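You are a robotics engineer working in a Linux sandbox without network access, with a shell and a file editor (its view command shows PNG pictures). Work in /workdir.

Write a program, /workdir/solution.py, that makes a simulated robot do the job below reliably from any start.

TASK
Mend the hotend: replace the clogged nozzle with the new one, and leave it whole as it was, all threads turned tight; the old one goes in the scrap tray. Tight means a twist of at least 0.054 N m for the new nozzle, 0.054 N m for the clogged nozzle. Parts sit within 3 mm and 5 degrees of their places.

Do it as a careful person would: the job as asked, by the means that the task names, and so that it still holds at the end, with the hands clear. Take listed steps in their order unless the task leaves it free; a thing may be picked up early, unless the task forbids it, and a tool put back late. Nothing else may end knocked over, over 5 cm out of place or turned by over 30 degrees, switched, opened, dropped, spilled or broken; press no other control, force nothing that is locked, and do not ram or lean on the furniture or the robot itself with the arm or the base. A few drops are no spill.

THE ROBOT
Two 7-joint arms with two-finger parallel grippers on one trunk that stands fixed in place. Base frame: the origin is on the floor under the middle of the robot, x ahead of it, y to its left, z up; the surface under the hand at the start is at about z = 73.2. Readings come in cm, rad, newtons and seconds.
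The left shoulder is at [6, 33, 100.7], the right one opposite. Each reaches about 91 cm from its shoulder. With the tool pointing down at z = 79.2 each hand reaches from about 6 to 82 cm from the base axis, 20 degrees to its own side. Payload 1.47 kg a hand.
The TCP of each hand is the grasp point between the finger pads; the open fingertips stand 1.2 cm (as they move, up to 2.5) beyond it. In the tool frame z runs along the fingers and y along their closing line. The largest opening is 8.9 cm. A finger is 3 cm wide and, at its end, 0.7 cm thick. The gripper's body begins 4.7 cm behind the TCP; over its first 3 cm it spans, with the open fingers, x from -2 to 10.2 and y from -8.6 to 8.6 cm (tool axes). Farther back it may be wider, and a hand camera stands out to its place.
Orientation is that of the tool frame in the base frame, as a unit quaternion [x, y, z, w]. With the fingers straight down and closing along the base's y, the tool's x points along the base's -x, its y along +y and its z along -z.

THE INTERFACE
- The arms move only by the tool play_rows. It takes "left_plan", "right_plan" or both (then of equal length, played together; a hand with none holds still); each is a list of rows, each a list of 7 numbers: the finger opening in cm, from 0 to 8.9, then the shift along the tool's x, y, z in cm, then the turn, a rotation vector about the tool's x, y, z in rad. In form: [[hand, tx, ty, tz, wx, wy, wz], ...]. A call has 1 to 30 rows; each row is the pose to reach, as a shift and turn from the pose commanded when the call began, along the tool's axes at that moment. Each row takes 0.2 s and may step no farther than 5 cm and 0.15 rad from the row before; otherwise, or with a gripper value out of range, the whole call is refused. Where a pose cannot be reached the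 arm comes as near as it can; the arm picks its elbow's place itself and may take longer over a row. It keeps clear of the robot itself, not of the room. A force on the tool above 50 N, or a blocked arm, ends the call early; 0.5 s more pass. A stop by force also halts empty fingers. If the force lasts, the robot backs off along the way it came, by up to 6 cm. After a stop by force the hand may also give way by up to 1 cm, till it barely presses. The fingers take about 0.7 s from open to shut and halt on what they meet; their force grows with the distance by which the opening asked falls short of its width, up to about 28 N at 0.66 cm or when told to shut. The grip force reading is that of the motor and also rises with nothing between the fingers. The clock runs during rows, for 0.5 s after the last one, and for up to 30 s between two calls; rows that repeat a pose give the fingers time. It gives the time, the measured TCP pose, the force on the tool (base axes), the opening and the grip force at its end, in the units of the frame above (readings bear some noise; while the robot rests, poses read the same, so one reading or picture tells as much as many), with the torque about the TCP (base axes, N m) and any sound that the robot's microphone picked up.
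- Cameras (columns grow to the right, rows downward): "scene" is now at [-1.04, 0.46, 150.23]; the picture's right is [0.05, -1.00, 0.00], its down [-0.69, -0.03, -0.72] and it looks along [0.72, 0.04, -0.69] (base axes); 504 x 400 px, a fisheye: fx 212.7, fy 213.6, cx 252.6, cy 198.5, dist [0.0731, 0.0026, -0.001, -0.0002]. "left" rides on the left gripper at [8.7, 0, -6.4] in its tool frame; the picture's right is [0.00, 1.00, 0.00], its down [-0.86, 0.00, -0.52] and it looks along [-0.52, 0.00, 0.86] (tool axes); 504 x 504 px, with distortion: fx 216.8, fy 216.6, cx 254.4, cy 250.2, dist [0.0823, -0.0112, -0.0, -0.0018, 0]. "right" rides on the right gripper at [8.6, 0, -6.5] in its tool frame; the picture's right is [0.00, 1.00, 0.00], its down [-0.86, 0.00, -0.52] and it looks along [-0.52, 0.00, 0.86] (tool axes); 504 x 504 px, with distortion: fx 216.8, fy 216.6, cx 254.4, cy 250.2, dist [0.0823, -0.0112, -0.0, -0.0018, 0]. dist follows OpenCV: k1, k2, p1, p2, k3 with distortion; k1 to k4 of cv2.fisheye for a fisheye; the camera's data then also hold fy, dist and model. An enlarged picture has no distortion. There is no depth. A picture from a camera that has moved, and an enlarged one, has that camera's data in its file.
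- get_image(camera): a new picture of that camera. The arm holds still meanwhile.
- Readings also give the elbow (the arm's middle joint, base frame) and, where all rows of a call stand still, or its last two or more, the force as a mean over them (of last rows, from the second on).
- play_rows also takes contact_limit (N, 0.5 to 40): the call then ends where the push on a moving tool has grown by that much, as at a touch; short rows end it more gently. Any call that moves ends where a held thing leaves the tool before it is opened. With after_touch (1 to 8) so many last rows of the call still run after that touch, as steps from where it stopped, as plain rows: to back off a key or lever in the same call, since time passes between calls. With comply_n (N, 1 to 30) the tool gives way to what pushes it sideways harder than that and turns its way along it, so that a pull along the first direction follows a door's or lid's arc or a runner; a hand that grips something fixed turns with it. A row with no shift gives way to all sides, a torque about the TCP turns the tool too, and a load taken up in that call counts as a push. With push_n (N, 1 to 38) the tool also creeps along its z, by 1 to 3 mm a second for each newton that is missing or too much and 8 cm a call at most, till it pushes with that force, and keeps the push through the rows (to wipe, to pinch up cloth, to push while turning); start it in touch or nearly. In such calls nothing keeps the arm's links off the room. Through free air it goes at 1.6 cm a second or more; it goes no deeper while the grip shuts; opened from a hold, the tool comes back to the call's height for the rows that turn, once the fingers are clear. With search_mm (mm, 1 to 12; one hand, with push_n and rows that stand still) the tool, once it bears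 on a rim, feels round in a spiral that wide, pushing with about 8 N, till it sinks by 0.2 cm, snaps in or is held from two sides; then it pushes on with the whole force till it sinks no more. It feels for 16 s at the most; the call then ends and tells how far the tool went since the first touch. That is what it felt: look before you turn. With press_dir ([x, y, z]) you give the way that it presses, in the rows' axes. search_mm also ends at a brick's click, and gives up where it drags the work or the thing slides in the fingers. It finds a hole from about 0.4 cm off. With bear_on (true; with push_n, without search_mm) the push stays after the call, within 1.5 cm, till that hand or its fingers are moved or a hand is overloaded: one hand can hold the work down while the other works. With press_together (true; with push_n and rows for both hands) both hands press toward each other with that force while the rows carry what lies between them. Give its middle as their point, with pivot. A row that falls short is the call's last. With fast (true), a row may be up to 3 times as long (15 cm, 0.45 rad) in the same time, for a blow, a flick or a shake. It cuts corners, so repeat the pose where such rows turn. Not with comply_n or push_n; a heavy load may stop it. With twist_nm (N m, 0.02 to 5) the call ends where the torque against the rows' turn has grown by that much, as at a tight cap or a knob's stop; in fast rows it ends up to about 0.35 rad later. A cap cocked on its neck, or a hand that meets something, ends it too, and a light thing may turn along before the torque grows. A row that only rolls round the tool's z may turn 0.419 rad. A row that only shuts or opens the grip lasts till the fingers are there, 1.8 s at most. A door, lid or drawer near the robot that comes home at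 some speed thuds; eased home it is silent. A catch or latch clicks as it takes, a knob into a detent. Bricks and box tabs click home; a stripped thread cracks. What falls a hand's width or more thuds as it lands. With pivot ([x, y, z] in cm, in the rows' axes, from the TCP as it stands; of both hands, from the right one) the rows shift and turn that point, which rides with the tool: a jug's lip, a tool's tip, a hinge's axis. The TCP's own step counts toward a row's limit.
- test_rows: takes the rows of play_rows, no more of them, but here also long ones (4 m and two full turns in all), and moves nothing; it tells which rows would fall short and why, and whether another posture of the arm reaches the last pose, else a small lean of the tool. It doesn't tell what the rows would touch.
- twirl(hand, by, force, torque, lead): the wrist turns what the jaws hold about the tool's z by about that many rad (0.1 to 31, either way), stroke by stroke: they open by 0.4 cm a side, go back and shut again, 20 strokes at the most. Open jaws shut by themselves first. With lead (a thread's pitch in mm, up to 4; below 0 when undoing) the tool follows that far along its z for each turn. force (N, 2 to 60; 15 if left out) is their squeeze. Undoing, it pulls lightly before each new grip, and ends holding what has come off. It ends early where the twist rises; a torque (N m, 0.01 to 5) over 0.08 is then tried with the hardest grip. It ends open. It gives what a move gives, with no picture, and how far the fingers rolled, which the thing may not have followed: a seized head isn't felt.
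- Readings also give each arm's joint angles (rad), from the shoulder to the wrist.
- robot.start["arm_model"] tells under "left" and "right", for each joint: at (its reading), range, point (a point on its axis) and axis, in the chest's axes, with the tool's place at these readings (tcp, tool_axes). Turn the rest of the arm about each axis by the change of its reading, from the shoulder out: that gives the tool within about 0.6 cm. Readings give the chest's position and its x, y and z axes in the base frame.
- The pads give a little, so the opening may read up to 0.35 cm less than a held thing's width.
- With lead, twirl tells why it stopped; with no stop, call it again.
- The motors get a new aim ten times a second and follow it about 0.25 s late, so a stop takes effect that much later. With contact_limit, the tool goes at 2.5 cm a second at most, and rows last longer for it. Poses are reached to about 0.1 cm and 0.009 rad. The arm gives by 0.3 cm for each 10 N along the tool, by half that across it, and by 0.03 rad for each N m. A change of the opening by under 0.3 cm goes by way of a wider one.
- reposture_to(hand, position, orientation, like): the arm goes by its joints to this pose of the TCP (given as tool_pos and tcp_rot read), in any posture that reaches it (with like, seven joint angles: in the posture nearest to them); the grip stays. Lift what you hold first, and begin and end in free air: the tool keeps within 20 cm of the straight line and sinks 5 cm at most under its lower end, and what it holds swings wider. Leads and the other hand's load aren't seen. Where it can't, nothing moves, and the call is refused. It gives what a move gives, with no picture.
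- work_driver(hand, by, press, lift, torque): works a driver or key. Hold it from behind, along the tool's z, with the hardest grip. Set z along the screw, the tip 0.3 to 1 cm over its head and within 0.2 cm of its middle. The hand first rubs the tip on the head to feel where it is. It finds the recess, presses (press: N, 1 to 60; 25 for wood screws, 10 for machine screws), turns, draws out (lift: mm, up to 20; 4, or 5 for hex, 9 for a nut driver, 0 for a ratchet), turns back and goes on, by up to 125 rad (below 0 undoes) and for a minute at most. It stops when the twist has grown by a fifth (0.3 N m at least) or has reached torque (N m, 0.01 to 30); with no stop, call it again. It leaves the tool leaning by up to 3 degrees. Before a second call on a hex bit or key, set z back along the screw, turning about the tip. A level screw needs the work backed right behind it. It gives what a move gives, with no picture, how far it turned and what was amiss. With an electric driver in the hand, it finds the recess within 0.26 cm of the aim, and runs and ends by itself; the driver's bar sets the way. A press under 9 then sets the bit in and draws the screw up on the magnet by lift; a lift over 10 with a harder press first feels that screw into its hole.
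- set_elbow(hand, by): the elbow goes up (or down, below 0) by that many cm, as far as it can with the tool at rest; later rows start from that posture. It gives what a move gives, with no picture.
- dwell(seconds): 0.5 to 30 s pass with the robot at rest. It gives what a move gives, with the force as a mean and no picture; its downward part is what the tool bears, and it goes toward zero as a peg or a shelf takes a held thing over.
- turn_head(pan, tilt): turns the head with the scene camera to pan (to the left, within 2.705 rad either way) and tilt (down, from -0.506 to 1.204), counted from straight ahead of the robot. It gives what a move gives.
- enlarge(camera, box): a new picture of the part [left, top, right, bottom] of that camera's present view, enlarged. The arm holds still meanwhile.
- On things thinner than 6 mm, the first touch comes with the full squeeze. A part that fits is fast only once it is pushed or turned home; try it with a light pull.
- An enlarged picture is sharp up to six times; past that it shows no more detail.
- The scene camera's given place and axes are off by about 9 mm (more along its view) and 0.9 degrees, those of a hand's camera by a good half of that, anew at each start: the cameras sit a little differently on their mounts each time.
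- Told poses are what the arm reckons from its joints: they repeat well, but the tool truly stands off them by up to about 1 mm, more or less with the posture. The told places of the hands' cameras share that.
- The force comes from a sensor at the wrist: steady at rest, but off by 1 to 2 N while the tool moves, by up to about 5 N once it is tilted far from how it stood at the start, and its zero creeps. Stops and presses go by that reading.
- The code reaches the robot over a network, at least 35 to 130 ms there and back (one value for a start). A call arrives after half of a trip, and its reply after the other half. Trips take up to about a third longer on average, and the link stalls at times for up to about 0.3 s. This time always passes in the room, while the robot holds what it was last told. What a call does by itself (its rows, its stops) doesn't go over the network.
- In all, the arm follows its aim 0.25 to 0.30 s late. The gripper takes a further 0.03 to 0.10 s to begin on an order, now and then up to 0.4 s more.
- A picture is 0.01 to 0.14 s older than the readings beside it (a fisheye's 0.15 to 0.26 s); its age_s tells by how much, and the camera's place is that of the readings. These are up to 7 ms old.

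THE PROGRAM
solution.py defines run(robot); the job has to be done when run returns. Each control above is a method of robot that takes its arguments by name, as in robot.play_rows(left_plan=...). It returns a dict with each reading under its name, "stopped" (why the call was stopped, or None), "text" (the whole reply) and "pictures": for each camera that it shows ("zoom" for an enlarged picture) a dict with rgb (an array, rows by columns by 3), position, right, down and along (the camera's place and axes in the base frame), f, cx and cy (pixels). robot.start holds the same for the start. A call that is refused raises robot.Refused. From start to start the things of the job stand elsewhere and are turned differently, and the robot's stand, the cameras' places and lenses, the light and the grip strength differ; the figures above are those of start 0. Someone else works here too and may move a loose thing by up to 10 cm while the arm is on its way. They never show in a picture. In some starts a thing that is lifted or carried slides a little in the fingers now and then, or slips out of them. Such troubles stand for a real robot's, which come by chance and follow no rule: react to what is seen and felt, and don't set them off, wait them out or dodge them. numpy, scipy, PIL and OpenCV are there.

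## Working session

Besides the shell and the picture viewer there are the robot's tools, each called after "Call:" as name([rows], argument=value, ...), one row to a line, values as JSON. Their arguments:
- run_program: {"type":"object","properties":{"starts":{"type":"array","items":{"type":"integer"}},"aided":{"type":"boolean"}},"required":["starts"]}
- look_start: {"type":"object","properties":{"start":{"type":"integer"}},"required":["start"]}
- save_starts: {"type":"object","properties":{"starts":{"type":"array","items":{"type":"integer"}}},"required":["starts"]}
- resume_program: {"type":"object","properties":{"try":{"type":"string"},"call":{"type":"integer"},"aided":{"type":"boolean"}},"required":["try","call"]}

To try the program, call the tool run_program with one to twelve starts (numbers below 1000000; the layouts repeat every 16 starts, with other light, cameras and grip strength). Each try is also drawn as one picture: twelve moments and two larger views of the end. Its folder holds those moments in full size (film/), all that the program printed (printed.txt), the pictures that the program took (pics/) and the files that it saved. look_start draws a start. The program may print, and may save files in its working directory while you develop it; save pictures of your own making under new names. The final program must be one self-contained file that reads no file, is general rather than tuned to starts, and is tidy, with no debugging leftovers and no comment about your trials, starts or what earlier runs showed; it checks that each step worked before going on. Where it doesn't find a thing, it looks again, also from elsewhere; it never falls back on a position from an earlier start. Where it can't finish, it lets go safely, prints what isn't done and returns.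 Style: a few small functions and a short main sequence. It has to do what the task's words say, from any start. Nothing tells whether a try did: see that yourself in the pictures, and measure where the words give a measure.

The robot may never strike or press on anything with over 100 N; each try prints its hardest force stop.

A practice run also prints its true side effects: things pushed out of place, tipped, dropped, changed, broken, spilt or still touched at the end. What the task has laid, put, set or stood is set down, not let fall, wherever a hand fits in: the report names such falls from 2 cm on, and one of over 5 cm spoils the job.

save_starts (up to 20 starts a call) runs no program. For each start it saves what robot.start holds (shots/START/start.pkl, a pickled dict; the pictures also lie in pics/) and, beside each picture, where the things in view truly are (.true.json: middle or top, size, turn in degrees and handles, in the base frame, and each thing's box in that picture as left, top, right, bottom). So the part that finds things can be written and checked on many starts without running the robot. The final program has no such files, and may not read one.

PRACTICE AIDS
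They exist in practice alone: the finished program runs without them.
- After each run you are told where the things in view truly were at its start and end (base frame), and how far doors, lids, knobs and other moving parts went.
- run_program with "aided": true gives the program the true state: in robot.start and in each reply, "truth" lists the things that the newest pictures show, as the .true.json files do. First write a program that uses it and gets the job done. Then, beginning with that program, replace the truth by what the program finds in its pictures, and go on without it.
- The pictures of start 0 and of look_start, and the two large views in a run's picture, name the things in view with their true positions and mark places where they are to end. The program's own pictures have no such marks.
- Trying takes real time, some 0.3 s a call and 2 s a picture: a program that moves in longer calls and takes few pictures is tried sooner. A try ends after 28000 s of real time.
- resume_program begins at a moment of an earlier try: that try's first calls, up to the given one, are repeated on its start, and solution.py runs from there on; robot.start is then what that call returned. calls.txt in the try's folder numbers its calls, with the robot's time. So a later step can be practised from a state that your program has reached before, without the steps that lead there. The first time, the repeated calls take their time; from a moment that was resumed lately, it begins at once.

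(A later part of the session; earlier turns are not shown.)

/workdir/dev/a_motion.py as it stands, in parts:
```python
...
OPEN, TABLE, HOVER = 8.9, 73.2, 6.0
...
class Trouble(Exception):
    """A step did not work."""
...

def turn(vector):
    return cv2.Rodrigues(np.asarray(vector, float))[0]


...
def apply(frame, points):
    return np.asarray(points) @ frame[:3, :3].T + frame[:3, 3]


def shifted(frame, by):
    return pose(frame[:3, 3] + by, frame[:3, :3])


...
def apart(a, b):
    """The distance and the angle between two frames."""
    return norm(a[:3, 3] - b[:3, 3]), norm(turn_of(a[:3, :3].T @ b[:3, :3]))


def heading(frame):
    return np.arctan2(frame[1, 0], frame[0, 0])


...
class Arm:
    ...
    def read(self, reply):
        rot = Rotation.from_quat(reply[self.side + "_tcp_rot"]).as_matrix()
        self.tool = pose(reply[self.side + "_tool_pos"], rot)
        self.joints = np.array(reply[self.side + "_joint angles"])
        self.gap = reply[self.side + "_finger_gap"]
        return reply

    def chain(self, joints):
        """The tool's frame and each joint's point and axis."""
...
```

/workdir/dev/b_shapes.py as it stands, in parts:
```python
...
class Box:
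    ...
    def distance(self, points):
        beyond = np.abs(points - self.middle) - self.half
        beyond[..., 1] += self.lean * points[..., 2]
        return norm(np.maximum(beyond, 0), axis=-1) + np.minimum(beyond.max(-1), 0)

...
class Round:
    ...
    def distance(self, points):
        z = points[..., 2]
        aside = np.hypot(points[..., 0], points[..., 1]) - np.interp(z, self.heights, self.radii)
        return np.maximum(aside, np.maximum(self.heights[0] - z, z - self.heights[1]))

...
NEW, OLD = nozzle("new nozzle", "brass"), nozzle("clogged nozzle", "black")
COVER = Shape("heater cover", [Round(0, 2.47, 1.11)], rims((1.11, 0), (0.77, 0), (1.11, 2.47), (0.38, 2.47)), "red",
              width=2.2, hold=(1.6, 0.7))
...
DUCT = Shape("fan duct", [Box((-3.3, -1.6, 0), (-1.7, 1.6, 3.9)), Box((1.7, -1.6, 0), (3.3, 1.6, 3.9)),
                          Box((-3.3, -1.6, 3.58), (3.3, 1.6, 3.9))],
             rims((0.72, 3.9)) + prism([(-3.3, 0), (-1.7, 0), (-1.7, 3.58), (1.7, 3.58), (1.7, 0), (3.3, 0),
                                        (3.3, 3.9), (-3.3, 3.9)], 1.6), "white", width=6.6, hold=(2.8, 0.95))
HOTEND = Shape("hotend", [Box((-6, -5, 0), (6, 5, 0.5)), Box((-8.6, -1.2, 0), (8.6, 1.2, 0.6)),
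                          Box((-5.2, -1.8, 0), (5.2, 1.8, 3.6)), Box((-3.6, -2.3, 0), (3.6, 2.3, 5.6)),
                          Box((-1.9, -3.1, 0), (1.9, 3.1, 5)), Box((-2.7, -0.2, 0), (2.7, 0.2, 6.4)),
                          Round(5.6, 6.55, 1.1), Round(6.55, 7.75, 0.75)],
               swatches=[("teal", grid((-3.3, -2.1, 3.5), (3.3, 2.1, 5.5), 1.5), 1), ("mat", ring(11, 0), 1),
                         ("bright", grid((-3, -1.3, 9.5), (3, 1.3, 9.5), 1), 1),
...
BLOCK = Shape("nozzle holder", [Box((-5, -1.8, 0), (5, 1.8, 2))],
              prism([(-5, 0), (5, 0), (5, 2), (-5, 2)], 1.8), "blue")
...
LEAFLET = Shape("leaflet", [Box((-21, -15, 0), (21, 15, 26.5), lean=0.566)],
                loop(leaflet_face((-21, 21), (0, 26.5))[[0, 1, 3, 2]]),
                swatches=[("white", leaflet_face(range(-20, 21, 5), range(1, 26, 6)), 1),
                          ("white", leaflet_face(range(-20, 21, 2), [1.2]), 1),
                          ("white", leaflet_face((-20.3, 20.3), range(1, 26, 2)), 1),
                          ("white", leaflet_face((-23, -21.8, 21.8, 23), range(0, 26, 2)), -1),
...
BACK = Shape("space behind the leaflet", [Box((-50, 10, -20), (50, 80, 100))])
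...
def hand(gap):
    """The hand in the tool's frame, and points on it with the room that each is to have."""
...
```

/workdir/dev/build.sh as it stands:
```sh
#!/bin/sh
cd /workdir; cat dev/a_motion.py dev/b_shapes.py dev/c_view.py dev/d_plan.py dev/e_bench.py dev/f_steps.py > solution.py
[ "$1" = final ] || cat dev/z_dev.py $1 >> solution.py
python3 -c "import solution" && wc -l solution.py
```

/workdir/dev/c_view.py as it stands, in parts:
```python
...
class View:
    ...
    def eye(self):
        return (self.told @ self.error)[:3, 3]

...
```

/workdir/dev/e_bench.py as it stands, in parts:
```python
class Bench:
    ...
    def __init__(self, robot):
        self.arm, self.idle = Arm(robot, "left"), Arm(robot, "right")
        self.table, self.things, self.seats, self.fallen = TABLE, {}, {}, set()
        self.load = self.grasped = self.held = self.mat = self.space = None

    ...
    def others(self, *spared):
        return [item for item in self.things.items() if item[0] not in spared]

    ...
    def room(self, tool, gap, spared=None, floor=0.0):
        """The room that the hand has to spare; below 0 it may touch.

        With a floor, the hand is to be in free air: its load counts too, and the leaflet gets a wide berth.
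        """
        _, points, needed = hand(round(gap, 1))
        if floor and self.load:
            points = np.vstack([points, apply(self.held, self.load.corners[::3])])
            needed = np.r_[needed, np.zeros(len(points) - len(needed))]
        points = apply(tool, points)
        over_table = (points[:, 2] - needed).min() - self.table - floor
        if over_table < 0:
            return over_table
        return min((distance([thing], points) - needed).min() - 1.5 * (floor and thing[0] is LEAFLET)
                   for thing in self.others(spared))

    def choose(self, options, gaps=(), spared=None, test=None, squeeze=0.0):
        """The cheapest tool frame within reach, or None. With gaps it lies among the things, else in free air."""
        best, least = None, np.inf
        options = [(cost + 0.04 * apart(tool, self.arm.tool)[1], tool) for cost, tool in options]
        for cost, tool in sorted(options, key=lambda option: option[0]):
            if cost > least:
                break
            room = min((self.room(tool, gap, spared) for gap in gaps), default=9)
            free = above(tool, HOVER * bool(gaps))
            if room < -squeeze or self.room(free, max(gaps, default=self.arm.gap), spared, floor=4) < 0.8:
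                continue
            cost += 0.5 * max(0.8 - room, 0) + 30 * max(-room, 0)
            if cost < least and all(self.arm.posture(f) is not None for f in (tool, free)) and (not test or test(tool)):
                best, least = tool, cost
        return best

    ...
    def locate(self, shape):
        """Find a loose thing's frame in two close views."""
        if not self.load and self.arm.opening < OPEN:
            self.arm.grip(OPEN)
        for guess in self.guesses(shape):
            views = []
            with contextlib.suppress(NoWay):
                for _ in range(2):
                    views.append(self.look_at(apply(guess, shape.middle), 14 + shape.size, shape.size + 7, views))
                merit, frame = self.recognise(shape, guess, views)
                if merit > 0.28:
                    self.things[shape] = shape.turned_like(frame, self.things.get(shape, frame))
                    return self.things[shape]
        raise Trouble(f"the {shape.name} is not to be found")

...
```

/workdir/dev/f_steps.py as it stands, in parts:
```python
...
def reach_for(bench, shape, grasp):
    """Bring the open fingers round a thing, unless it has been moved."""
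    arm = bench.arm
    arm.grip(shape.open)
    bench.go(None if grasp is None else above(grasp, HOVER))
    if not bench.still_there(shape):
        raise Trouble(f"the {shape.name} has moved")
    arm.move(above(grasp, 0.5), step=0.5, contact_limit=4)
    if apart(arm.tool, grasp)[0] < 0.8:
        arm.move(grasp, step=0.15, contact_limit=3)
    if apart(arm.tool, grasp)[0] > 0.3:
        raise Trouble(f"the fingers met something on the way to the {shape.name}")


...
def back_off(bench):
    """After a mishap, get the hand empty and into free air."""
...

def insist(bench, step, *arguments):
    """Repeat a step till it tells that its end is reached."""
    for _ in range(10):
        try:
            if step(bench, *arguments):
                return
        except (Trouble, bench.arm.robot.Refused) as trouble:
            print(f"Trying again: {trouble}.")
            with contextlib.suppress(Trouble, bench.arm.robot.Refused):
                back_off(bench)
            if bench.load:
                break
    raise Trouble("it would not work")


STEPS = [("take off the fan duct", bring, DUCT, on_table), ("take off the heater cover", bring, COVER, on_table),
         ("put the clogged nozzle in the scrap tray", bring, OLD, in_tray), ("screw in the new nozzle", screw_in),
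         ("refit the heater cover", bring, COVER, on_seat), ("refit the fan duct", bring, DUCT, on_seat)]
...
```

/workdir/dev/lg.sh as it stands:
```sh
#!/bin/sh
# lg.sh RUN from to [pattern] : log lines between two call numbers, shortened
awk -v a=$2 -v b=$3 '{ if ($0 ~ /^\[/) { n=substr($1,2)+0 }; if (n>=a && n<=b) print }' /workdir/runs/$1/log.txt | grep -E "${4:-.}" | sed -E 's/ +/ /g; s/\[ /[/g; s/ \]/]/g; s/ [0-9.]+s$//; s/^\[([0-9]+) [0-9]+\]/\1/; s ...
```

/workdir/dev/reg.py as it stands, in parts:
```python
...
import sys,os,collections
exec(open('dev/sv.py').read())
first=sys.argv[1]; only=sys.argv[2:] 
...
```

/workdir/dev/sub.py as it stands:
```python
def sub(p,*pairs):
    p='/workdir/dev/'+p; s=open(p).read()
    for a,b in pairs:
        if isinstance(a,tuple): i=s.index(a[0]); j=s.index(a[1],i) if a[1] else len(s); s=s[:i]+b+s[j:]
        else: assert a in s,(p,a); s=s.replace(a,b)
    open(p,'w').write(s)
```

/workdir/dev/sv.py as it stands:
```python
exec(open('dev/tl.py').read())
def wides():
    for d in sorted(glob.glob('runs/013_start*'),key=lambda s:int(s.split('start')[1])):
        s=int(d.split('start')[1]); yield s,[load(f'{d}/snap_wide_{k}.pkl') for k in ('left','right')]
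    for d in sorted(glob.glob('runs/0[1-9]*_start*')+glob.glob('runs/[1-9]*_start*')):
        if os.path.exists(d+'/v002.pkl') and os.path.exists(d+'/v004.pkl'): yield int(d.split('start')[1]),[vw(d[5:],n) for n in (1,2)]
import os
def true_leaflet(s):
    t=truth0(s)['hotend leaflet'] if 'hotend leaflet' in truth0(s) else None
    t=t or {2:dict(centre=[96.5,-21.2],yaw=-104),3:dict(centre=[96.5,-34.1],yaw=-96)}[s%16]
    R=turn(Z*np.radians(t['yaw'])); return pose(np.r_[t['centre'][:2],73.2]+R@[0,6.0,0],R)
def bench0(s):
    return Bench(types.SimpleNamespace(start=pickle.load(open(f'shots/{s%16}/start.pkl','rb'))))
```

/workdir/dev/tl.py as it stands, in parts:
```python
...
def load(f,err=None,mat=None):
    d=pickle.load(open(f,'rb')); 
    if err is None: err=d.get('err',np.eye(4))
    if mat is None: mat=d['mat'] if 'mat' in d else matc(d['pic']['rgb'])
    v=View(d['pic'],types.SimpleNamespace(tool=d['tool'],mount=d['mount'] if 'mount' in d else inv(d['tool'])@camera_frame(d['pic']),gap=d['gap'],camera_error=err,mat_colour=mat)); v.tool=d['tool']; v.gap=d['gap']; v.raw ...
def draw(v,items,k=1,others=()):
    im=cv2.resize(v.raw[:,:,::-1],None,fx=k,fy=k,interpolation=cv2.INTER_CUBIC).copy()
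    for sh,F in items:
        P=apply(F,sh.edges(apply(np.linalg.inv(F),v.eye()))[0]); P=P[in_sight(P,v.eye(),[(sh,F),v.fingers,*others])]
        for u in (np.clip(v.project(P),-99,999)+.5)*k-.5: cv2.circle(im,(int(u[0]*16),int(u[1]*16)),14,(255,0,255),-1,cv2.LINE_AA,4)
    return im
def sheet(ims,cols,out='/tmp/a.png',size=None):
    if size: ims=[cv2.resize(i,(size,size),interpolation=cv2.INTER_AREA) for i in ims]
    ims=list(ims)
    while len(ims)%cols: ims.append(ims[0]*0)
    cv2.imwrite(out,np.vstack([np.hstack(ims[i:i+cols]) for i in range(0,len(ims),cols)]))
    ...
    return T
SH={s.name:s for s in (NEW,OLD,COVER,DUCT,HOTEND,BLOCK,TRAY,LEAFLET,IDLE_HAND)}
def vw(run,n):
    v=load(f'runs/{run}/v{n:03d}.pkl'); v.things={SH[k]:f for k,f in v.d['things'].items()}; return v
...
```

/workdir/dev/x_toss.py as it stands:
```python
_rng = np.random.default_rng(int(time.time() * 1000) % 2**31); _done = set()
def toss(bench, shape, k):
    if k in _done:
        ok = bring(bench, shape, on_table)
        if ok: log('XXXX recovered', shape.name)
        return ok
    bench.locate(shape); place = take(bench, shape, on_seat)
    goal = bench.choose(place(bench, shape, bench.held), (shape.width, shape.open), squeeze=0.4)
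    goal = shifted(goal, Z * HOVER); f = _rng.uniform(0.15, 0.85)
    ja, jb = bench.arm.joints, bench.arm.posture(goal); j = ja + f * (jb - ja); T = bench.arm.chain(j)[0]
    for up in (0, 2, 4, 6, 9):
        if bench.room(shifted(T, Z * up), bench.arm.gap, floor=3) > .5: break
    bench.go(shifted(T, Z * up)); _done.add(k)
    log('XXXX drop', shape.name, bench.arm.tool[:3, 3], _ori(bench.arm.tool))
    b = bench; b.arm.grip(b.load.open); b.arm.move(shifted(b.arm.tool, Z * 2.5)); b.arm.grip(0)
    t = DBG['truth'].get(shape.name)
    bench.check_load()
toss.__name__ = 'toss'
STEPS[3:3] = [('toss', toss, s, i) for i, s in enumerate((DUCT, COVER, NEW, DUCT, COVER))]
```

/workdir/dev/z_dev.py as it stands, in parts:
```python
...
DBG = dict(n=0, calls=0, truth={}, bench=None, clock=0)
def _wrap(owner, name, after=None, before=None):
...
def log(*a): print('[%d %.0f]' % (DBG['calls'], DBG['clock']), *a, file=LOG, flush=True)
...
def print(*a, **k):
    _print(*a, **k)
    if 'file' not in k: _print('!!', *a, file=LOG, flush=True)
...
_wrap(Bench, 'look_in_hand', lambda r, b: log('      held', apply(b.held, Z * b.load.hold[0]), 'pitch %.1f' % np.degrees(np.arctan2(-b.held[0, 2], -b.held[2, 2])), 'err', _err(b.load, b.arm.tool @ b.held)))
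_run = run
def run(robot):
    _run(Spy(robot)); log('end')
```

```bash
cd /workdir && dev/lg.sh 035_start2 232 275 | cut -c1-150; grep "let go" runs/035_start*/log.txt | grep -v nozzle | sed -E 's/ +/ /g; s/\[ /[/g; s/runs.035_//; s/.log.txt//' | head -14; python3 - <<'E'
exec(open('dev/sv.py').read())
L=[('035_start10',74),('035_start10',76),('035_start12',64),('035_start12',66),('035_start14',85),('035_start14',87),('035_start4',64),('035_start4',66),('035_start7',1),('035_start7',2),('035_start2',1),('035_start2',2)]
sheet([cv2.putText(vw(r,k).raw[:,:,::-1].copy(),r[9:]+':'+str(k),(5,30),0,1,(0,255,255),2) for r,k in L],4,size=340)
E
```

```text
232 fit NEW v [52, 53] merit 0.65 at [77.94 -19.8 73.22] axis [0.01 0. 1.] hd -2 shift [-0.05 -0.01 0.01] err [0.05 -0.1 0.07] 0
232 reach NEW [77.59 -19.7 77.41] yaw -15 tilt 10 room 0.42
236 fit NEW v [54] merit 0.53 at [77.91 -19.81 73.22] axis [0.01 0. 1.] hd -0 shift [-0.03 -0.01 0.] err [0.02 -0.11 0.07] 0
243 hand NEW v [55] merit 0.44 at [59.35 -24.14 79.14] axis [0.01 0. 1.] hd -0 shift [0.34 -0.13 -0.09] slid [-0.33 -0.03 0.15] err [0.36 -0.13 -0.11]
243 held [-0.11 -0.03 2.08] pitch 10.6 err [0.06 -0.05 0.11] 1
248 lower NEW aim [59. -24.] got [-0.04 -0.01 0.09] F [0.6, -0.1, 0.9]
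248 let go NEW [58.96 -24.01 73.3] yaw -15 tilt 11
257 fit NEW v [56, 57] merit 0.86 at [58.99 -23.92 73.24]  hd -0 shift [0.03 0.09 -0.05] err [-0.01 -0.02 0.09] 0
257 XXXX recovered NEW
257 ===== toss DUCT 3
263 fit DUCT v [58, 59] merit 0.83 at [65.97 -33.67 77.04] axis [-0. 0. -1.] hd 73 shift [-0.01 -0. -0.03] err [-0.03 -0.07 -0.01] 180
263 reach DUCT [65.16 -33.42 76.43] yaw 163 tilt -60 room 1.20
267 fit DUCT v [60] merit 0.80 at [66. -33.65 77.04] axis [-0. 0. -1.] hd 73 shift [0.02 0.02 0.] err [-0. -0.05 -0.01] 180
272 XXXX drop DUCT [60.36 -50.59 83.03] yaw 109 tilt -24
!! Trying again: the DUCT slipped out of the fingers.
start10:[78 127] let go heater cover [59.02 16.04 73.27] yaw -90 tilt -2
start12:[52 83] let go fan duct [42.03 14.02 73.33] yaw -90 tilt -0
start12:[83 141] let go heater cover [60.02 16.05 73.33] yaw -90 tilt 0
start14:[52 84] let go fan duct [73.05 16. 73.24] yaw -90 tilt 1
start14:[83 151] let go heater cover [58.99 17.01 73.2 ] yaw -90 tilt -1
start14:[238 512] let go heater cover [57.25 18.2 74.29] yaw -100 tilt -20
start14:[371 761] let go heater cover [39.17 15.44 74.33] yaw 20 tilt 1
start2:[52 82] let go fan duct [61.02 -32.99 73.46] yaw 30 tilt 0
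start2:[83 137] let go heater cover [59.01 -16.01 73.2 ] yaw -151 tilt -0
start2:[717 1624] let go heater cover [61.06 -34.96 73.18] yaw -30 tilt -1
start2:[796 1832] let go heater cover [72.53 -16.11 79.78] yaw -60 tilt -1
start4:[52 85] let go fan duct [43. 13.93 73.24] yaw -90 tilt -0
start4:[80 139] let go heater cover [59. 16. 73.25] yaw -90 tilt -1
start4:[370 837] let go heater cover [59.01 2.5 79.74] yaw 58 tilt -79Traceback (most recent call last):
  File "<stdin>", line 3, in <module>
  File "<string>", line 48, in vw
KeyError: 'space behind the leaflet'
```

View /tmp/a.png

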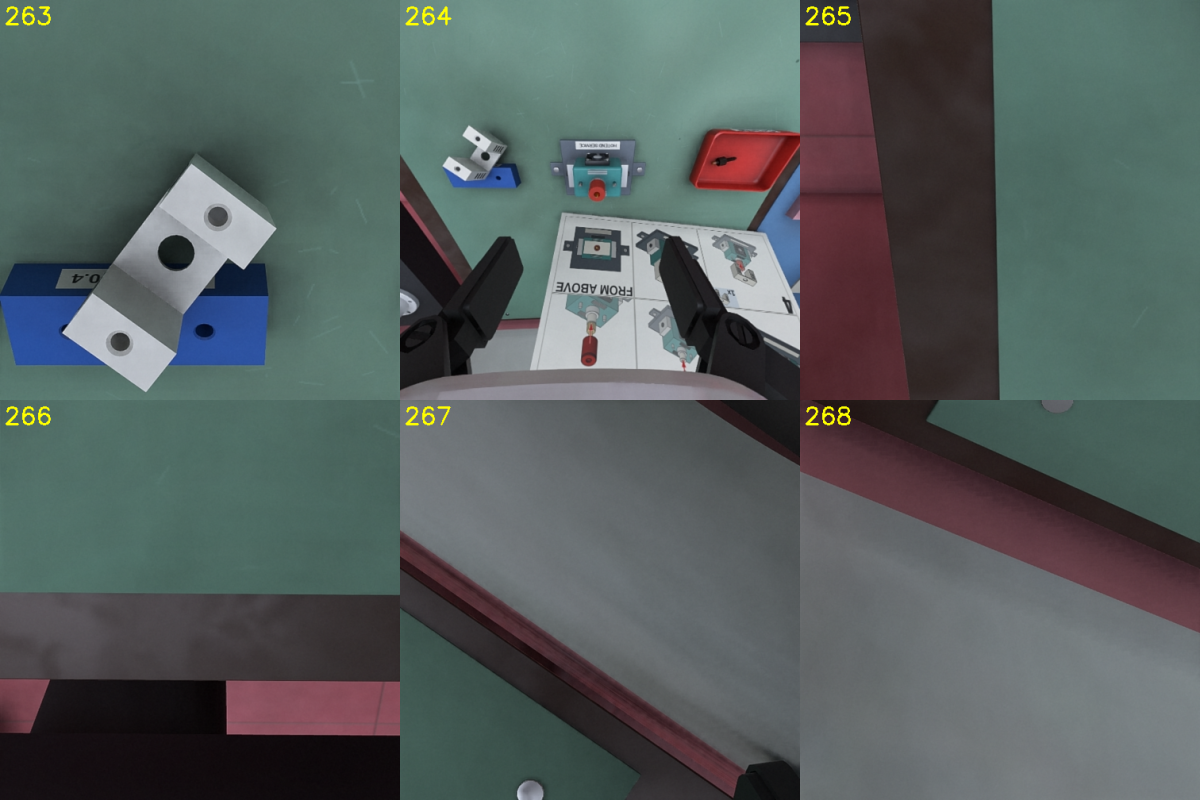

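```bash
cd /workdir && sed -n 42,52p dev/tl.py | cut -c1-200; sed -i 's/IDLE_HAND)}/IDLE_HAND,BACK)}/; s/IDLE_HAND\]}/IDLE_HAND,BACK]}/' dev/tl.py; python3 - <<'E'
exec(open('dev/sv.py').read())
SH[BACK.name]=BACK
L=[('035_start10',74),('035_start10',76),('035_start12',64),('035_start12',66),('035_start14',85),('035_start14',87),('035_start4',64),('035_start4',66),('035_start7',1),('035_start7',2),('035_start2',1),('035_start2',2)]
sheet([cv2.putText(vw(r,k).raw[:,:,::-1].copy(),r[9:]+':'+str(k),(5,30),0,1,(0,255,255),2) for r,k in L],4,size=340)
E
```

```text
    T={}
    for f in glob.glob(f'shots/{s%16}/pics/*.true.json'):
        for t in json.load(open(f))['things']: T[t['name']]=t
    return T
SH={s.name:s for s in (NEW,OLD,COVER,DUCT,HOTEND,BLOCK,TRAY,LEAFLET,IDLE_HAND)}
def vw(run,n):
    v=load(f'runs/{run}/v{n:03d}.pkl'); v.things={SH[k]:f for k,f in v.d['things'].items()}; return v
def fitpic(run,n):
    name,starts,ns,F,m=pickle.load(open(f'runs/{run}/f{n:03d}.pkl','rb')); out=[]
    for k in ns:
        v=vw(run,k); im=draw(v,[(SH[name],F)],others=[(s,f) for s,f in v.things.items() if s.name!=name]); cv2.putText(im,f'{run} {k} {m:.2f}',(4,18),0,.6,(0,255,255),2); out.append(im)
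```

View /tmp/a.png

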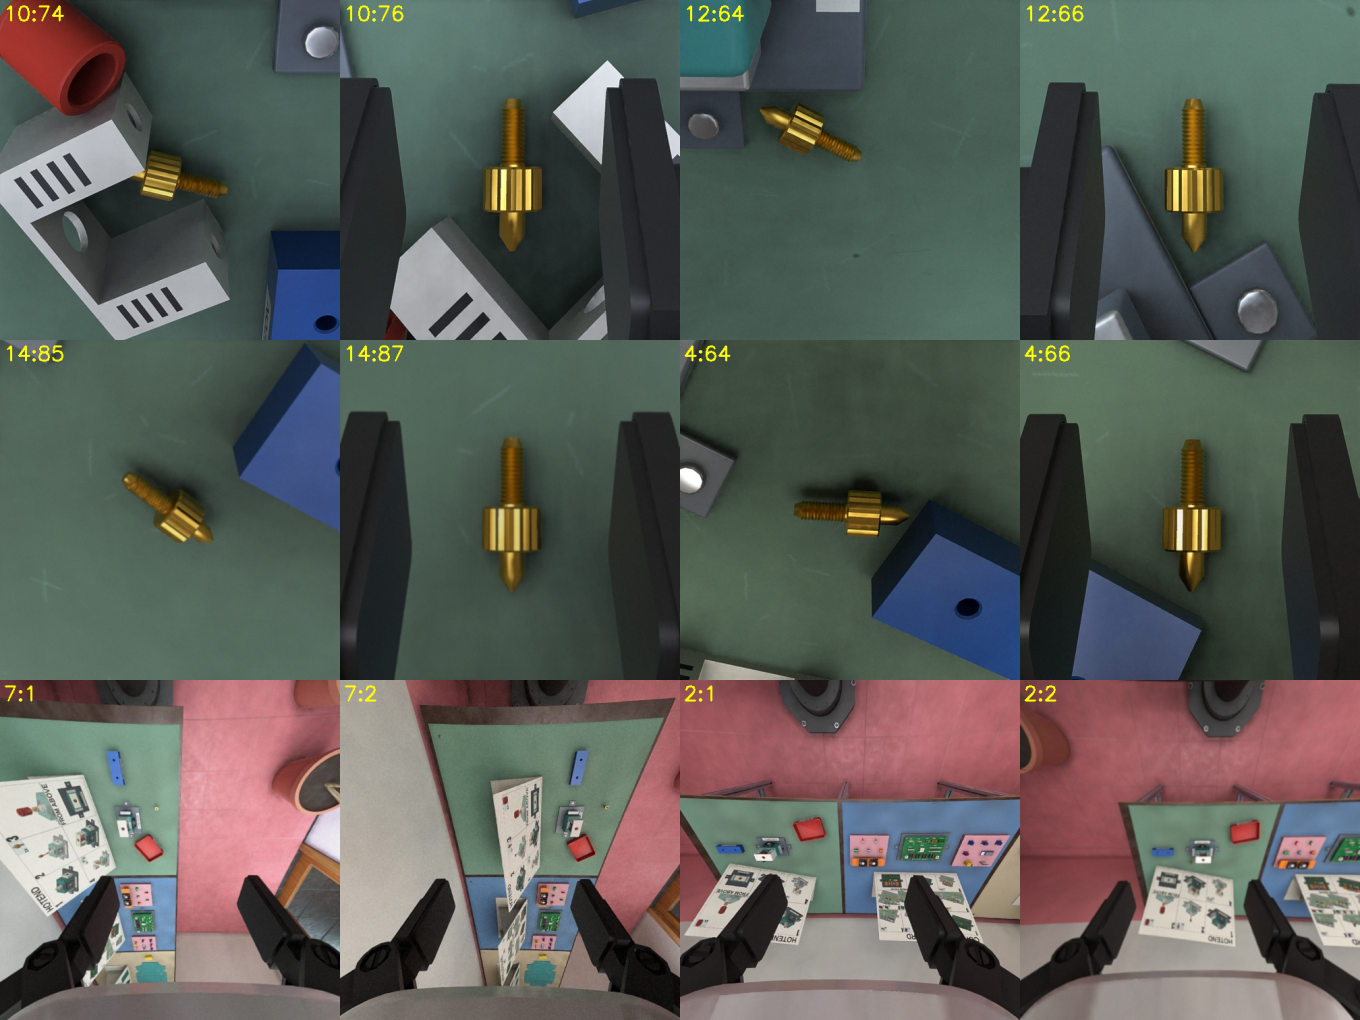

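```bash
cd /workdir && sed -i 's/LEAFLET,IDLE_HAND)}/LEAFLET,IDLE_HAND,BACK)}/' dev/tl.py; grep -E "fit fan duct v \[[0-9]+, [0-9]+\] merit 0\.(2[5-9]|[3-9])" runs/035_start2/log.txt | tail -n +6 | sed -E 's/ +/ /g; s/\[ /[/g' | cut -c1-170; python3 - <<'E'
exec(open('dev/sv.py').read())
for r,k,n in [('035_start10',75,76),('035_start12',65,66),('035_start14',86,87),('035_start4',65,66)]:
    v=vw(r,n); T=shifted(v.tool,-Z*6); _,P,need=hand(3.2); P=apply(T,P)
    print(r,'table %.2f'%((P[:,2]-need).min()-v.d['table']),{s.name:round(float((distance([(s,f)],P)-need).min()),2) for s,f in v.things.items() if s in (HOTEND,BLOCK,DUCT,COVER)})
for n in (3,85,86): 
    v=vw('035_start14',n); print(v.things.get(BLOCK,np.eye(4))[:3,3])
v=vw('035_start14',85); w=vw('035_start14',86)
F=v.things[BLOCK]; print(F[:3,3],np.degrees(heading(F))); sheet([draw(x,[(BLOCK,F)]) for x in (v,w)],2)
E
```

```text
[659 1509] fit fan duct v [185, 186] merit 0.33 at [85.71 -35.12 72.9 ] axis [-0.52 0.12 0.85] hd -103 shift [0.12 0.27 -1.72] err [52.1 39.11 72.55] 90 2.7s
[984 2334] fit fan duct v [271, 272] merit 0.28 at [71.4 -11.69 71.07] axis [0. 0. 1.] hd 179 shift [-1.1 4.38 -7.74] err [38.8 62.31 71.02] 90 3.1s
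[984 2334] fit fan duct v [271, 272] merit 0.31 at [71.32 -11.7 70.87] axis [0. 0. 1.] hd 179 shift [-0.08 -0. -0.2 ] err [38.72 62.3 70.82] 90 3.4s
[1247 3015] fit fan duct v [356, 357] merit 0.30 at [71.13 -11.72 70.49] axis [0. 0. 1.] hd 180 shift [-0.27 -0.1 -0.65] err [38.53 62.28 70.44] 90 2.7s
035_start10 table 0.01 {'hotend': 1.81, 'nozzle holder': 2.27, 'fan duct': -0.95, 'heater cover': -0.59}
035_start12 table -0.05 {'hotend': -2.09, 'nozzle holder': 12.07, 'fan duct': 10.33, 'heater cover': 10.39}
035_start14 table 0.09 {'hotend': 3.61, 'nozzle holder': 0.16, 'fan duct': 24.26, 'heater cover': 2.67}
035_start4 table 0.01 {'hotend': 2.19, 'nozzle holder': -0.75, 'fan duct': 3.44, 'heater cover': 9.66}
[0. 0. 0.]
[39.787  1.391 73.223]
[39.787  1.391 73.223]
[39.787  1.391 73.223] -0.2072354863444475
```

View /tmp/a.png

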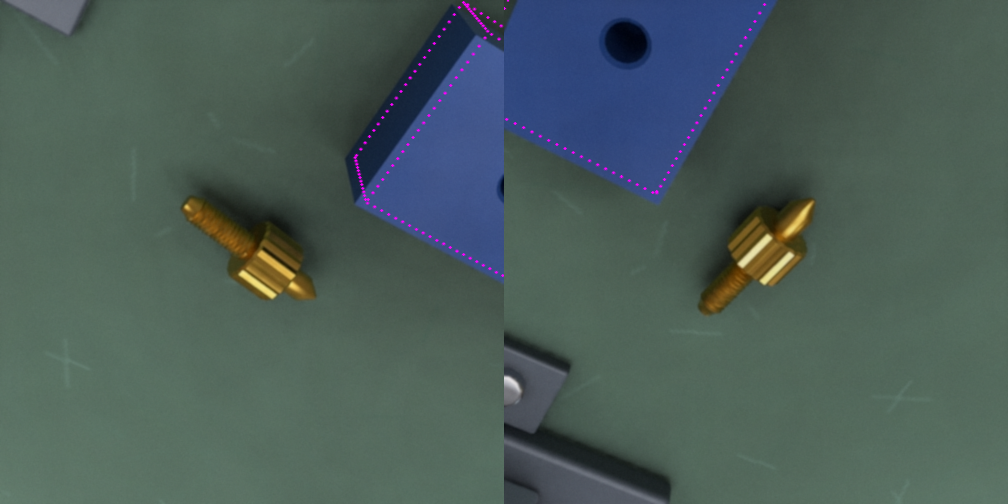

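```bash
cd /workdir && python3 - <<'E'
exec(open('dev/sub.py').read())
sub('a_motion.py',
('''def turn(vector):''','''class Lost(Trouble):
    """A search from all sides did not find the thing."""


def turn(vector):'''))
sub('e_bench.py',
(('        over_table = (points','    def choose'),'''        over_table = (points[:, 2] - needed).min() - self.table - floor
        if over_table < -0.5:
            return over_table
        room = min((distance([thing], points) - needed).min() - 1.5 * (floor and thing[0] is LEAFLET)
                   for thing in self.others(spared))
        return min(room, over_table) if over_table < 0 else room

'''),
('self.table, self.things, self.seats, self.fallen = TABLE, {}, {}, set()','self.table, self.things, self.seats, self.fallen, self.blocked = TABLE, {}, {}, set(), []'),
('''            room = min((self.room(tool, gap, spared) for gap in gaps), default=9)
''','''            if any(np.all(np.less(apart(tool, tried), (1.5, 0.3))) for tried in self.blocked[-4:]):
                continue
            room = min((self.room(tool, gap, spared) for gap in gaps), default=9)
'''),
('if merit > 0.28:','if merit > 0.28 and apply(frame, shape.corners)[:, 2].min() > self.table - 0.8:'),
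('raise Trouble(f"the {shape.name} is not to be found")','raise Lost(f"the {shape.name} is not to be found")'))
sub('f_steps.py',
('''        raise Trouble(f"the fingers met something''','''        bench.blocked.append(grasp)
        raise Trouble(f"the fingers met something'''),
(('def insist','STEPS = '),'''def insist(bench, step, *arguments):
    """Repeat a step till it tells that its end is reached."""
    patience, reason = 12, "the result is not as it should be"
    while patience > 0 and not bench.load:
        patience -= 1
        try:
            if step(bench, *arguments):
                return
        except (Trouble, bench.arm.robot.Refused) as trouble:
            print(f"Setback: {trouble}.")
            patience, reason = patience - 3 * isinstance(trouble, Lost), trouble
            with contextlib.suppress(Trouble, bench.arm.robot.Refused):
                back_off(bench)
    raise Trouble(reason)


'''))
E
python3 - <<'E'
import re,glob
# how low do true fits reach?
exec(open('/workdir/dev/sv.py').read())
low=[]
for f in sorted(glob.glob('runs/03[3-5]*/f*.pkl')):
    name,starts,ns,F,m=pickle.load(open(f,'rb'))
    if len(ns)==2 and m>.28:
        t=pickle.load(open(f.replace('/f','/v'),'rb'))['table']; low.append((round(apply(F,SH[name].corners)[:,2].min()-t,2),name,f[5:],round(m,2)))
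for x in sorted(low)[:8]: print(x)
E
sed -i 's/(DUCT, COVER, NEW, DUCT, COVER)/(NEW, DUCT, NEW, COVER)/' dev/x_toss.py; dev/build.sh dev/x_toss.py
```

```text
(np.float64(-2.72), 'fan duct', '035_start2/f357.pkl', np.float64(0.3))
(np.float64(-2.34), 'fan duct', '035_start2/f272.pkl', np.float64(0.31))
(np.float64(-1.18), 'fan duct', '035_start2/f186.pkl', np.float64(0.33))
(np.float64(-0.15), 'scrap tray', '035_start7/f024.pkl', np.float64(0.63))
(np.float64(-0.14), 'scrap tray', '033_start15/f031.pkl', np.float64(0.69))
(np.float64(-0.14), 'scrap tray', '034_start15/f031.pkl', np.float64(0.69))
(np.float64(-0.14), 'scrap tray', '034_start6/f031.pkl', np.float64(0.57))
(np.float64(-0.14), 'scrap tray', '035_start14/f031.pkl', np.float64(0.7))
1212 solution.py
```

```bash
cd /workdir && python3 - <<'E'
exec(open('dev/sub.py').read())
sub('e_bench.py',('self.table - 0.8:','self.table - 0.6:'))
sub('z_dev.py',('_run = run\n','''def _carry(arm, goal, joints, splits=3):
    b = DBG['bench']
    if b.load:
        hull = cv2.convexHull(b.mat[:, :2].astype(np.float32))
        P = np.array([apply(arm.chain(j)[0] @ b.held, b.load.middle) for j in np.linspace(arm.joints, joints, 15)])
        log('   carry', b.load.name, 'edge %.0f' % min(cv2.pointPolygonTest(hull, (float(p[0]), float(p[1])), True) for p in P), 'top %.0f' % (P[:, 2].max() - b.table), 'way %.0f' % norm(np.diff(P, axis=0), axis=1).sum())
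_wrap(Arm, 'travel', before=_carry)
_run = run
'''))
E
dev/build.sh dev/x_toss.py
```

```text
1219 solution.py
```

Call:
run_program(starts=[10,12,14,3,0,9], aided=true)

```text
start 10: the program ran to its end; ended at 1000 s after 432 calls; force stops 0; side effects: none; picture: runs/036_start10/film.png
truly, at the start (base frame, cm): new nozzle middle [32.5, 0.6, 73.9], turned 82.0 degrees; heater cover middle [59.0, 2.5, 81.0], turned -180.0 degrees; fan duct middle [59.0, 2.5, 80.8], turned -180.0 degrees; clogged nozzle middle [59.0, 2.5, 81.2], turned 180.0 degrees; scrap top [81.3, 4.1, 73.6], turned 176.0 degrees; hotend leaflet middle [71.3, -18.7, 86.5], turned 173.0 degrees
truly, at the end (base frame, cm): new nozzle middle [59.0, 2.5, 81.2], turned -82.0 degrees; heater cover middle [59.0, 2.5, 81.0], turned -179.0 degrees; fan duct middle [59.0, 2.5, 80.8], turned 179.0 degrees; clogged nozzle middle [78.4, 5.0, 74.3], turned -82.0 degrees; scrap top [81.4, 4.1, 73.6], turned 176.0 degrees; hotend leaflet middle [71.3, -18.7, 86.5], turned 173.0 degrees; scrap tray middle [81.4, 4.1, 74.6], turned 176.0 degrees; terminal plug middle [98.2, 1.7, 75.0], turned 180.0 degrees
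Setback: the new nozzle slipped out of the fingers.
Setback: the fan duct slipped out of the fingers.
Setback: the new nozzle slipped out of the fingers.
Setback: the heater cover slipped out of the fingers.
The hotend is mended.

start 12: the program ran to its end; ended at 1718 s after 764 calls; force stops 0; side effects: none; picture: runs/036_start12/film.png
truly, at the start (base frame, cm): new nozzle middle [70.6, 10.4, 74.9], turned 133.0 degrees; heater cover middle [59.0, 2.5, 81.0], turned -180.0 degrees; fan duct middle [59.0, 2.5, 80.8], turned -180.0 degrees; clogged nozzle middle [59.0, 2.5, 81.2], turned -180.0 degrees; scrap top [71.3, -11.4, 73.6], turned -174.0 degrees; hotend leaflet middle [67.6, -28.5, 86.5], turned -180.0 degrees
truly, at the end (base frame, cm): new nozzle middle [59.0, 2.5, 81.2], turned 151.0 degrees; heater cover middle [59.0, 2.5, 81.0], turned -180.0 degrees; fan duct middle [80.1, 4.9, 74.8], turned -60.0 degrees; clogged nozzle middle [68.1, -10.5, 74.3], turned -90.0 degrees; scrap top [71.3, -11.4, 73.6], turned -174.0 degrees; scrap tray middle [71.3, -11.4, 74.6], turned -174.0 degrees; hotend leaflet middle [67.6, -28.5, 86.5], turned -180.0 degrees; terminal plug middle [98.2, 1.7, 75.0], turned -180.0 degrees
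Setback: the new nozzle slipped out of the fingers.
Setback: the fan duct slipped out of the fingers.
Setback: the new nozzle slipped out of the fingers.
Setback: the heater cover slipped out of the fingers.
Stopped: the result is not as it should be. Not done: refit the fan duct.

start 14: the program ran to its end; ended at 1119 s after 488 calls; force stops 0; side effects: none; picture: runs/036_start14/film.png
truly, at the start (base frame, cm): new nozzle middle [47.7, 10.6, 74.9], turned 149.0 degrees; heater cover middle [59.0, 2.5, 81.0], turned -180.0 degrees; fan duct middle [59.0, 2.5, 80.8], turned -180.0 degrees; scrap top [81.2, 2.0, 73.6], turned -148.0 degrees; hotend leaflet middle [56.0, -24.5, 86.5], turned -169.0 degrees
truly, at the end (base frame, cm): new nozzle middle [59.0, 2.5, 81.2], turned -118.0 degrees; heater cover middle [59.0, 2.5, 81.0], turned 168.0 degrees; fan duct middle [59.0, 2.5, 80.8], turned 0.0 degrees; clogged nozzle middle [79.4, 1.0, 74.3], turned -127.0 degrees; scrap top [81.2, 1.9, 73.6], turned -148.0 degrees; scrap tray middle [81.2, 1.9, 74.6], turned -148.0 degrees; hotend leaflet middle [56.0, -24.5, 86.5], turned -169.0 degrees; terminal plug middle [98.2, 1.7, 75.0], turned -180.0 degrees
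Setback: the new nozzle slipped out of the fingers.
Setback: the fan duct slipped out of the fingers.
Setback: the new nozzle slipped out of the fingers.
Setback: the heater cover slipped out of the fingers.
The hotend is mended.

start 3: the program ran to its end; ended at 708 s after 329 calls; force stops 0; side effects: none; picture: runs/036_start3/film.png
truly, at the start (base frame, cm): new nozzle middle [79.9, -35.2, 74.9], turned 117.0 degrees; heater cover middle [72.5, -26.0, 81.0], turned -90.0 degrees; fan duct middle [72.5, -26.0, 80.8], turned -90.0 degrees; scrap top [66.3, -3.8, 73.6], turned -81.0 degrees; flat fuse middle [68.3, 16.0, 75.0], turned 0.0 degrees; scrap tray middle [66.3, -3.8, 74.6], turned -81.0 degrees; flat fuse middle [68.3, 22.0, 75.0], turned 0.0 degrees; terminal plug middle [73.3, 13.2, 75.0], turned -90.0 degrees; terminal plug middle [73.3, 19.0, 74.9], turned -90.0 degrees; terminal plug middle [73.3, 24.8, 74.9], turned -90.0 degrees
truly, at the end (base frame, cm): new nozzle middle [75.4, -38.5, 73.9], turned 82.0 degrees; heater cover middle [59.1, -27.0, 74.4], turned -90.0 degrees; fan duct middle [64.0, -39.3, 74.8], turned 15.0 degrees; clogged nozzle middle [67.5, -4.5, 75.3], turned 30.0 degrees; scrap top [66.3, -3.8, 73.6], turned -81.0 degrees; hotend leaflet middle [96.5, -34.1, 86.5], turned -96.0 degrees; scrap tray middle [66.3, -3.8, 74.6], turned -81.0 degrees; terminal plug middle [73.3, 13.2, 75.0], turned -90.0 degrees
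Setback: the new nozzle slipped out of the fingers.
Setback: the fan duct slipped out of the fingers.
Setback: there is no room for the hand within its reach.
Setback: there is no room for the hand within its reach.
Setback: there is no room for the hand within its reach.
Setback: there is no room for the hand within its reach.
Setback: there is no room for the hand within its reach.
Setback: there is no room for the hand within its reach.
Setback: there is no room for the hand within its reach.
Setback: there is no room for the hand within its reach.
Setback: there is no room for the hand within its reach.
Setback: there is no room for the hand within its reach.
Setback: there is no room for the hand within its reach.
Setback: there is no room for the hand within its reach.
Stopped: there is no room for the hand within its reach. Not done: toss; toss; screw in the new nozzle; refit the heater cover; refit the fan duct.

start 0: the program ran to its end; ended at 804 s after 389 calls; force stops 0; side effects: none; picture: runs/036_start0/film.png
truly, at the start (base frame, cm): new nozzle middle [47.7, -7.2, 73.9], turned 66.0 degrees; heater cover middle [59.0, -2.5, 81.0], turned -180.0 degrees; fan duct middle [59.0, -2.5, 80.8], turned -180.0 degrees; clogged nozzle middle [59.0, -2.5, 81.2], turned -180.0 degrees; scrap top [74.3, -1.4, 73.6], turned -148.0 degrees; hotend leaflet middle [65.7, -33.2, 86.5], turned -178.0 degrees
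truly, at the end (base frame, cm): new nozzle middle [40.7, -0.3, 73.9], turned 39.0 degrees; heater cover middle [59.8, 5.6, 74.4], turned -180.0 degrees; fan duct middle [42.0, 9.0, 75.1], turned -180.0 degrees; clogged nozzle middle [72.8, -0.3, 74.3], turned -150.0 degrees; scrap top [74.3, -1.4, 73.6], turned -148.0 degrees; scrap tray middle [74.3, -1.4, 74.6], turned -148.0 degrees; hotend leaflet middle [65.7, -33.2, 86.5], turned -178.0 degrees
Setback: the new nozzle slipped out of the fingers.
Setback: the fan duct slipped out of the fingers.
Setback: the new nozzle slipped out of the fingers.
Setback: the heater cover slipped out of the fingers.
Setback: there is no room for the hand within its reach.
Setback: there is no room for the hand within its reach.
Setback: there is no room for the hand within its reach.
Setback: there is no room for the hand within its reach.
Setback: there is no room for the hand within its reach.
Setback: there is no room for the hand within its reach.
Setback: there is no room for the hand within its reach.
Setback: there is no room for the hand within its reach.
Setback: there is no room for the hand within its reach.
Setback: there is no room for the hand within its reach.
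Setback: there is no room for the hand within its reach.
Setback: there is no room for the hand within its reach.
Stopped: there is no room for the hand within its reach. Not done: screw in the new nozzle; refit the heater cover; refit the fan duct.

start 9: the program ran to its end; ended at 843 s after 381 calls; force stops 0; side effects: none; picture: runs/036_start9/film.png
truly, at the start (base frame, cm): new nozzle middle [50.9, 2.1, 75.3], turned -98.0 degrees; heater cover middle [59.0, 2.5, 81.0], turned -180.0 degrees; fan duct middle [59.0, 2.5, 80.8], turned -180.0 degrees; clogged nozzle middle [59.0, 2.5, 81.2], turned -180.0 degrees; scrap top [79.5, 0.0, 73.6], turned -167.0 degrees; hotend leaflet middle [58.6, -20.4, 86.5], turned -173.0 degrees
truly, at the end (base frame, cm): new nozzle middle [59.0, 2.5, 81.2], turned -111.0 degrees; heater cover middle [59.0, 2.5, 81.0], turned -105.0 degrees; fan duct middle [59.0, 2.5, 80.8], turned -180.0 degrees; clogged nozzle middle [77.9, 0.2, 74.3], turned -151.0 degrees; scrap top [79.5, 0.0, 73.6], turned -167.0 degrees; hotend leaflet middle [58.6, -20.4, 86.5], turned -173.0 degrees; scrap tray middle [79.5, 0.0, 74.6], turned -167.0 degrees; terminal plug middle [98.2, 1.7, 75.0], turned -180.0 degrees
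Setback: the new nozzle slipped out of the fingers.
Setback: the fan duct slipped out of the fingers.
Setback: the new nozzle slipped out of the fingers.
Setback: the heater cover slipped out of the fingers.
The hotend is mended.
```

```bash
cd /workdir; n=$(grep "===== bring fan duct on_seat" runs/036_start12/log.txt | sed -E 's/^\[([0-9]+).*/\1/'); dev/lg.sh 036_start12 $n $((n+85)) "reach|let go|fit|carry" | cut -c1-150; echo; grep -h carry runs/036_start*/log.txt | awk '{print $4,$5,$7,$9,$11}' | sort -k3,3n | head -8; python3 - <<'E'
exec(open('dev/sv.py').read())
L=[]
for r in ('036_start3','036_start0'):
    n=len(glob.glob(f'runs/{r}/v*.pkl')); L+=[(r,n-1),(r,n)]; print({s.name:f[:3,3].round(1) for s,f in vw(r,n).things.items() if s in (NEW,DUCT,COVER,BLOCK)})
sheet([cv2.putText(vw(r,k).raw[:,:,::-1].copy(),r[9:]+':'+str(k),(5,30),0,1,(0,255,255),2) for r,k in L],4,size=340)
E
```

```text
463 fit COV v [109, 110] merit 0.81 at [59. 2.64 79.94]  hd 0 shift [0.05 0.03 0.03] err [0. 0.14 0.18] 0
469 fit DUCT v [111, 112] merit 0.72 at [42.95 6.86 77.2] axis [0. 0. -1.] hd -1 shift [0.03 0.01 0.04] err [-0.05 0.06 0.15] 180
469 reach DUCT [42.97 7.71 76.59] yaw 89 tilt -60 room 2.98
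473 fit DUCT v [113] merit 0.73 at [42.97 6.86 77.2] axis [0. 0. -1.] hd -1 shift [0.02 -0.01 0.] err [-0.03 0.06 0.15] 180
477 carry DUCT edge 12 top 20 way 13
478 carry DUCT edge 9 top 20 way 44
486 let go DUCT [78.39 4.01 74.96] yaw 30 tilt 30
495 fit DUCT v [115, 116] merit 0.52 at [78.36 4.09 74.86] axis [0.87 0.5 0.] hd -60 shift [-0.02 0.07 -0.1] err [-0.05 0.06 0.07] 90
495 reach DUCT [80.43 5.28 75.85] yaw -150 tilt -45 room 2.84
499 fit DUCT v [117] merit 0.85 at [78.31 4.04 74.86] axis [0.86 0.5 0.] hd -60 shift [-0.05 -0.04 0.] err [-0.1 0.02 0.07] 90
503 carry DUCT edge 9 top 8 way 0
511 let go DUCT [78.37 3.95 74.96] yaw -150 tilt -44
520 fit DUCT v [119, 120] merit 0.80 at [78.39 3.99 74.88] axis [0.87 0.5 -0.] hd -60 shift [0.01 0.04 -0.07] err [-0.02 0.06 0.08] 90
520 reach DUCT [80.46 5.18 75.85] yaw -150 tilt -45 room 2.90
524 fit DUCT v [121] merit 0.85 at [78.36 3.99 74.88] axis [0.86 0.5 -0.] hd -60 shift [-0.03 0.01 0.] err [-0.05 0.07 0.08] 90
528 carry DUCT edge 9 top 8 way 0
536 let go DUCT [78.37 3.92 74.87] yaw -150 tilt -45
545 fit DUCT v [123, 124] merit 0.79 at [78.37 4. 74.93] axis [0.86 0.5 -0.] hd -60 shift [0.01 0.07 0.06] err [-0.04 0.08 0.13] 90
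545 reach DUCT [80.44 5.2 75.9] yaw -150 tilt -45 room 2.91

fan duct -6 13 25
fan duct -0 13 5
new nozzle 1 15 38
new nozzle 4 9 18
fan duct 5 13 18
heater cover 6 10 6
heater cover 6 14 15
heater cover 6 9 3
{'nozzle holder': array([ 73.3, -44.8,  73.3]), 'heater cover': array([ 59. , -27. ,  73.2]), 'new nozzle': array([ 77.1, -38.8,  73.9]), 'fan duct': array([ 64.5, -41.1,  74.8])}
{'nozzle holder': array([40. , -3.5, 73.3]), 'fan duct': array([42. ,  8.9, 73.3]), 'new nozzle': array([39.6,  1. , 74. ]), 'heater cover': array([59.8,  5.6, 73.3])}
```

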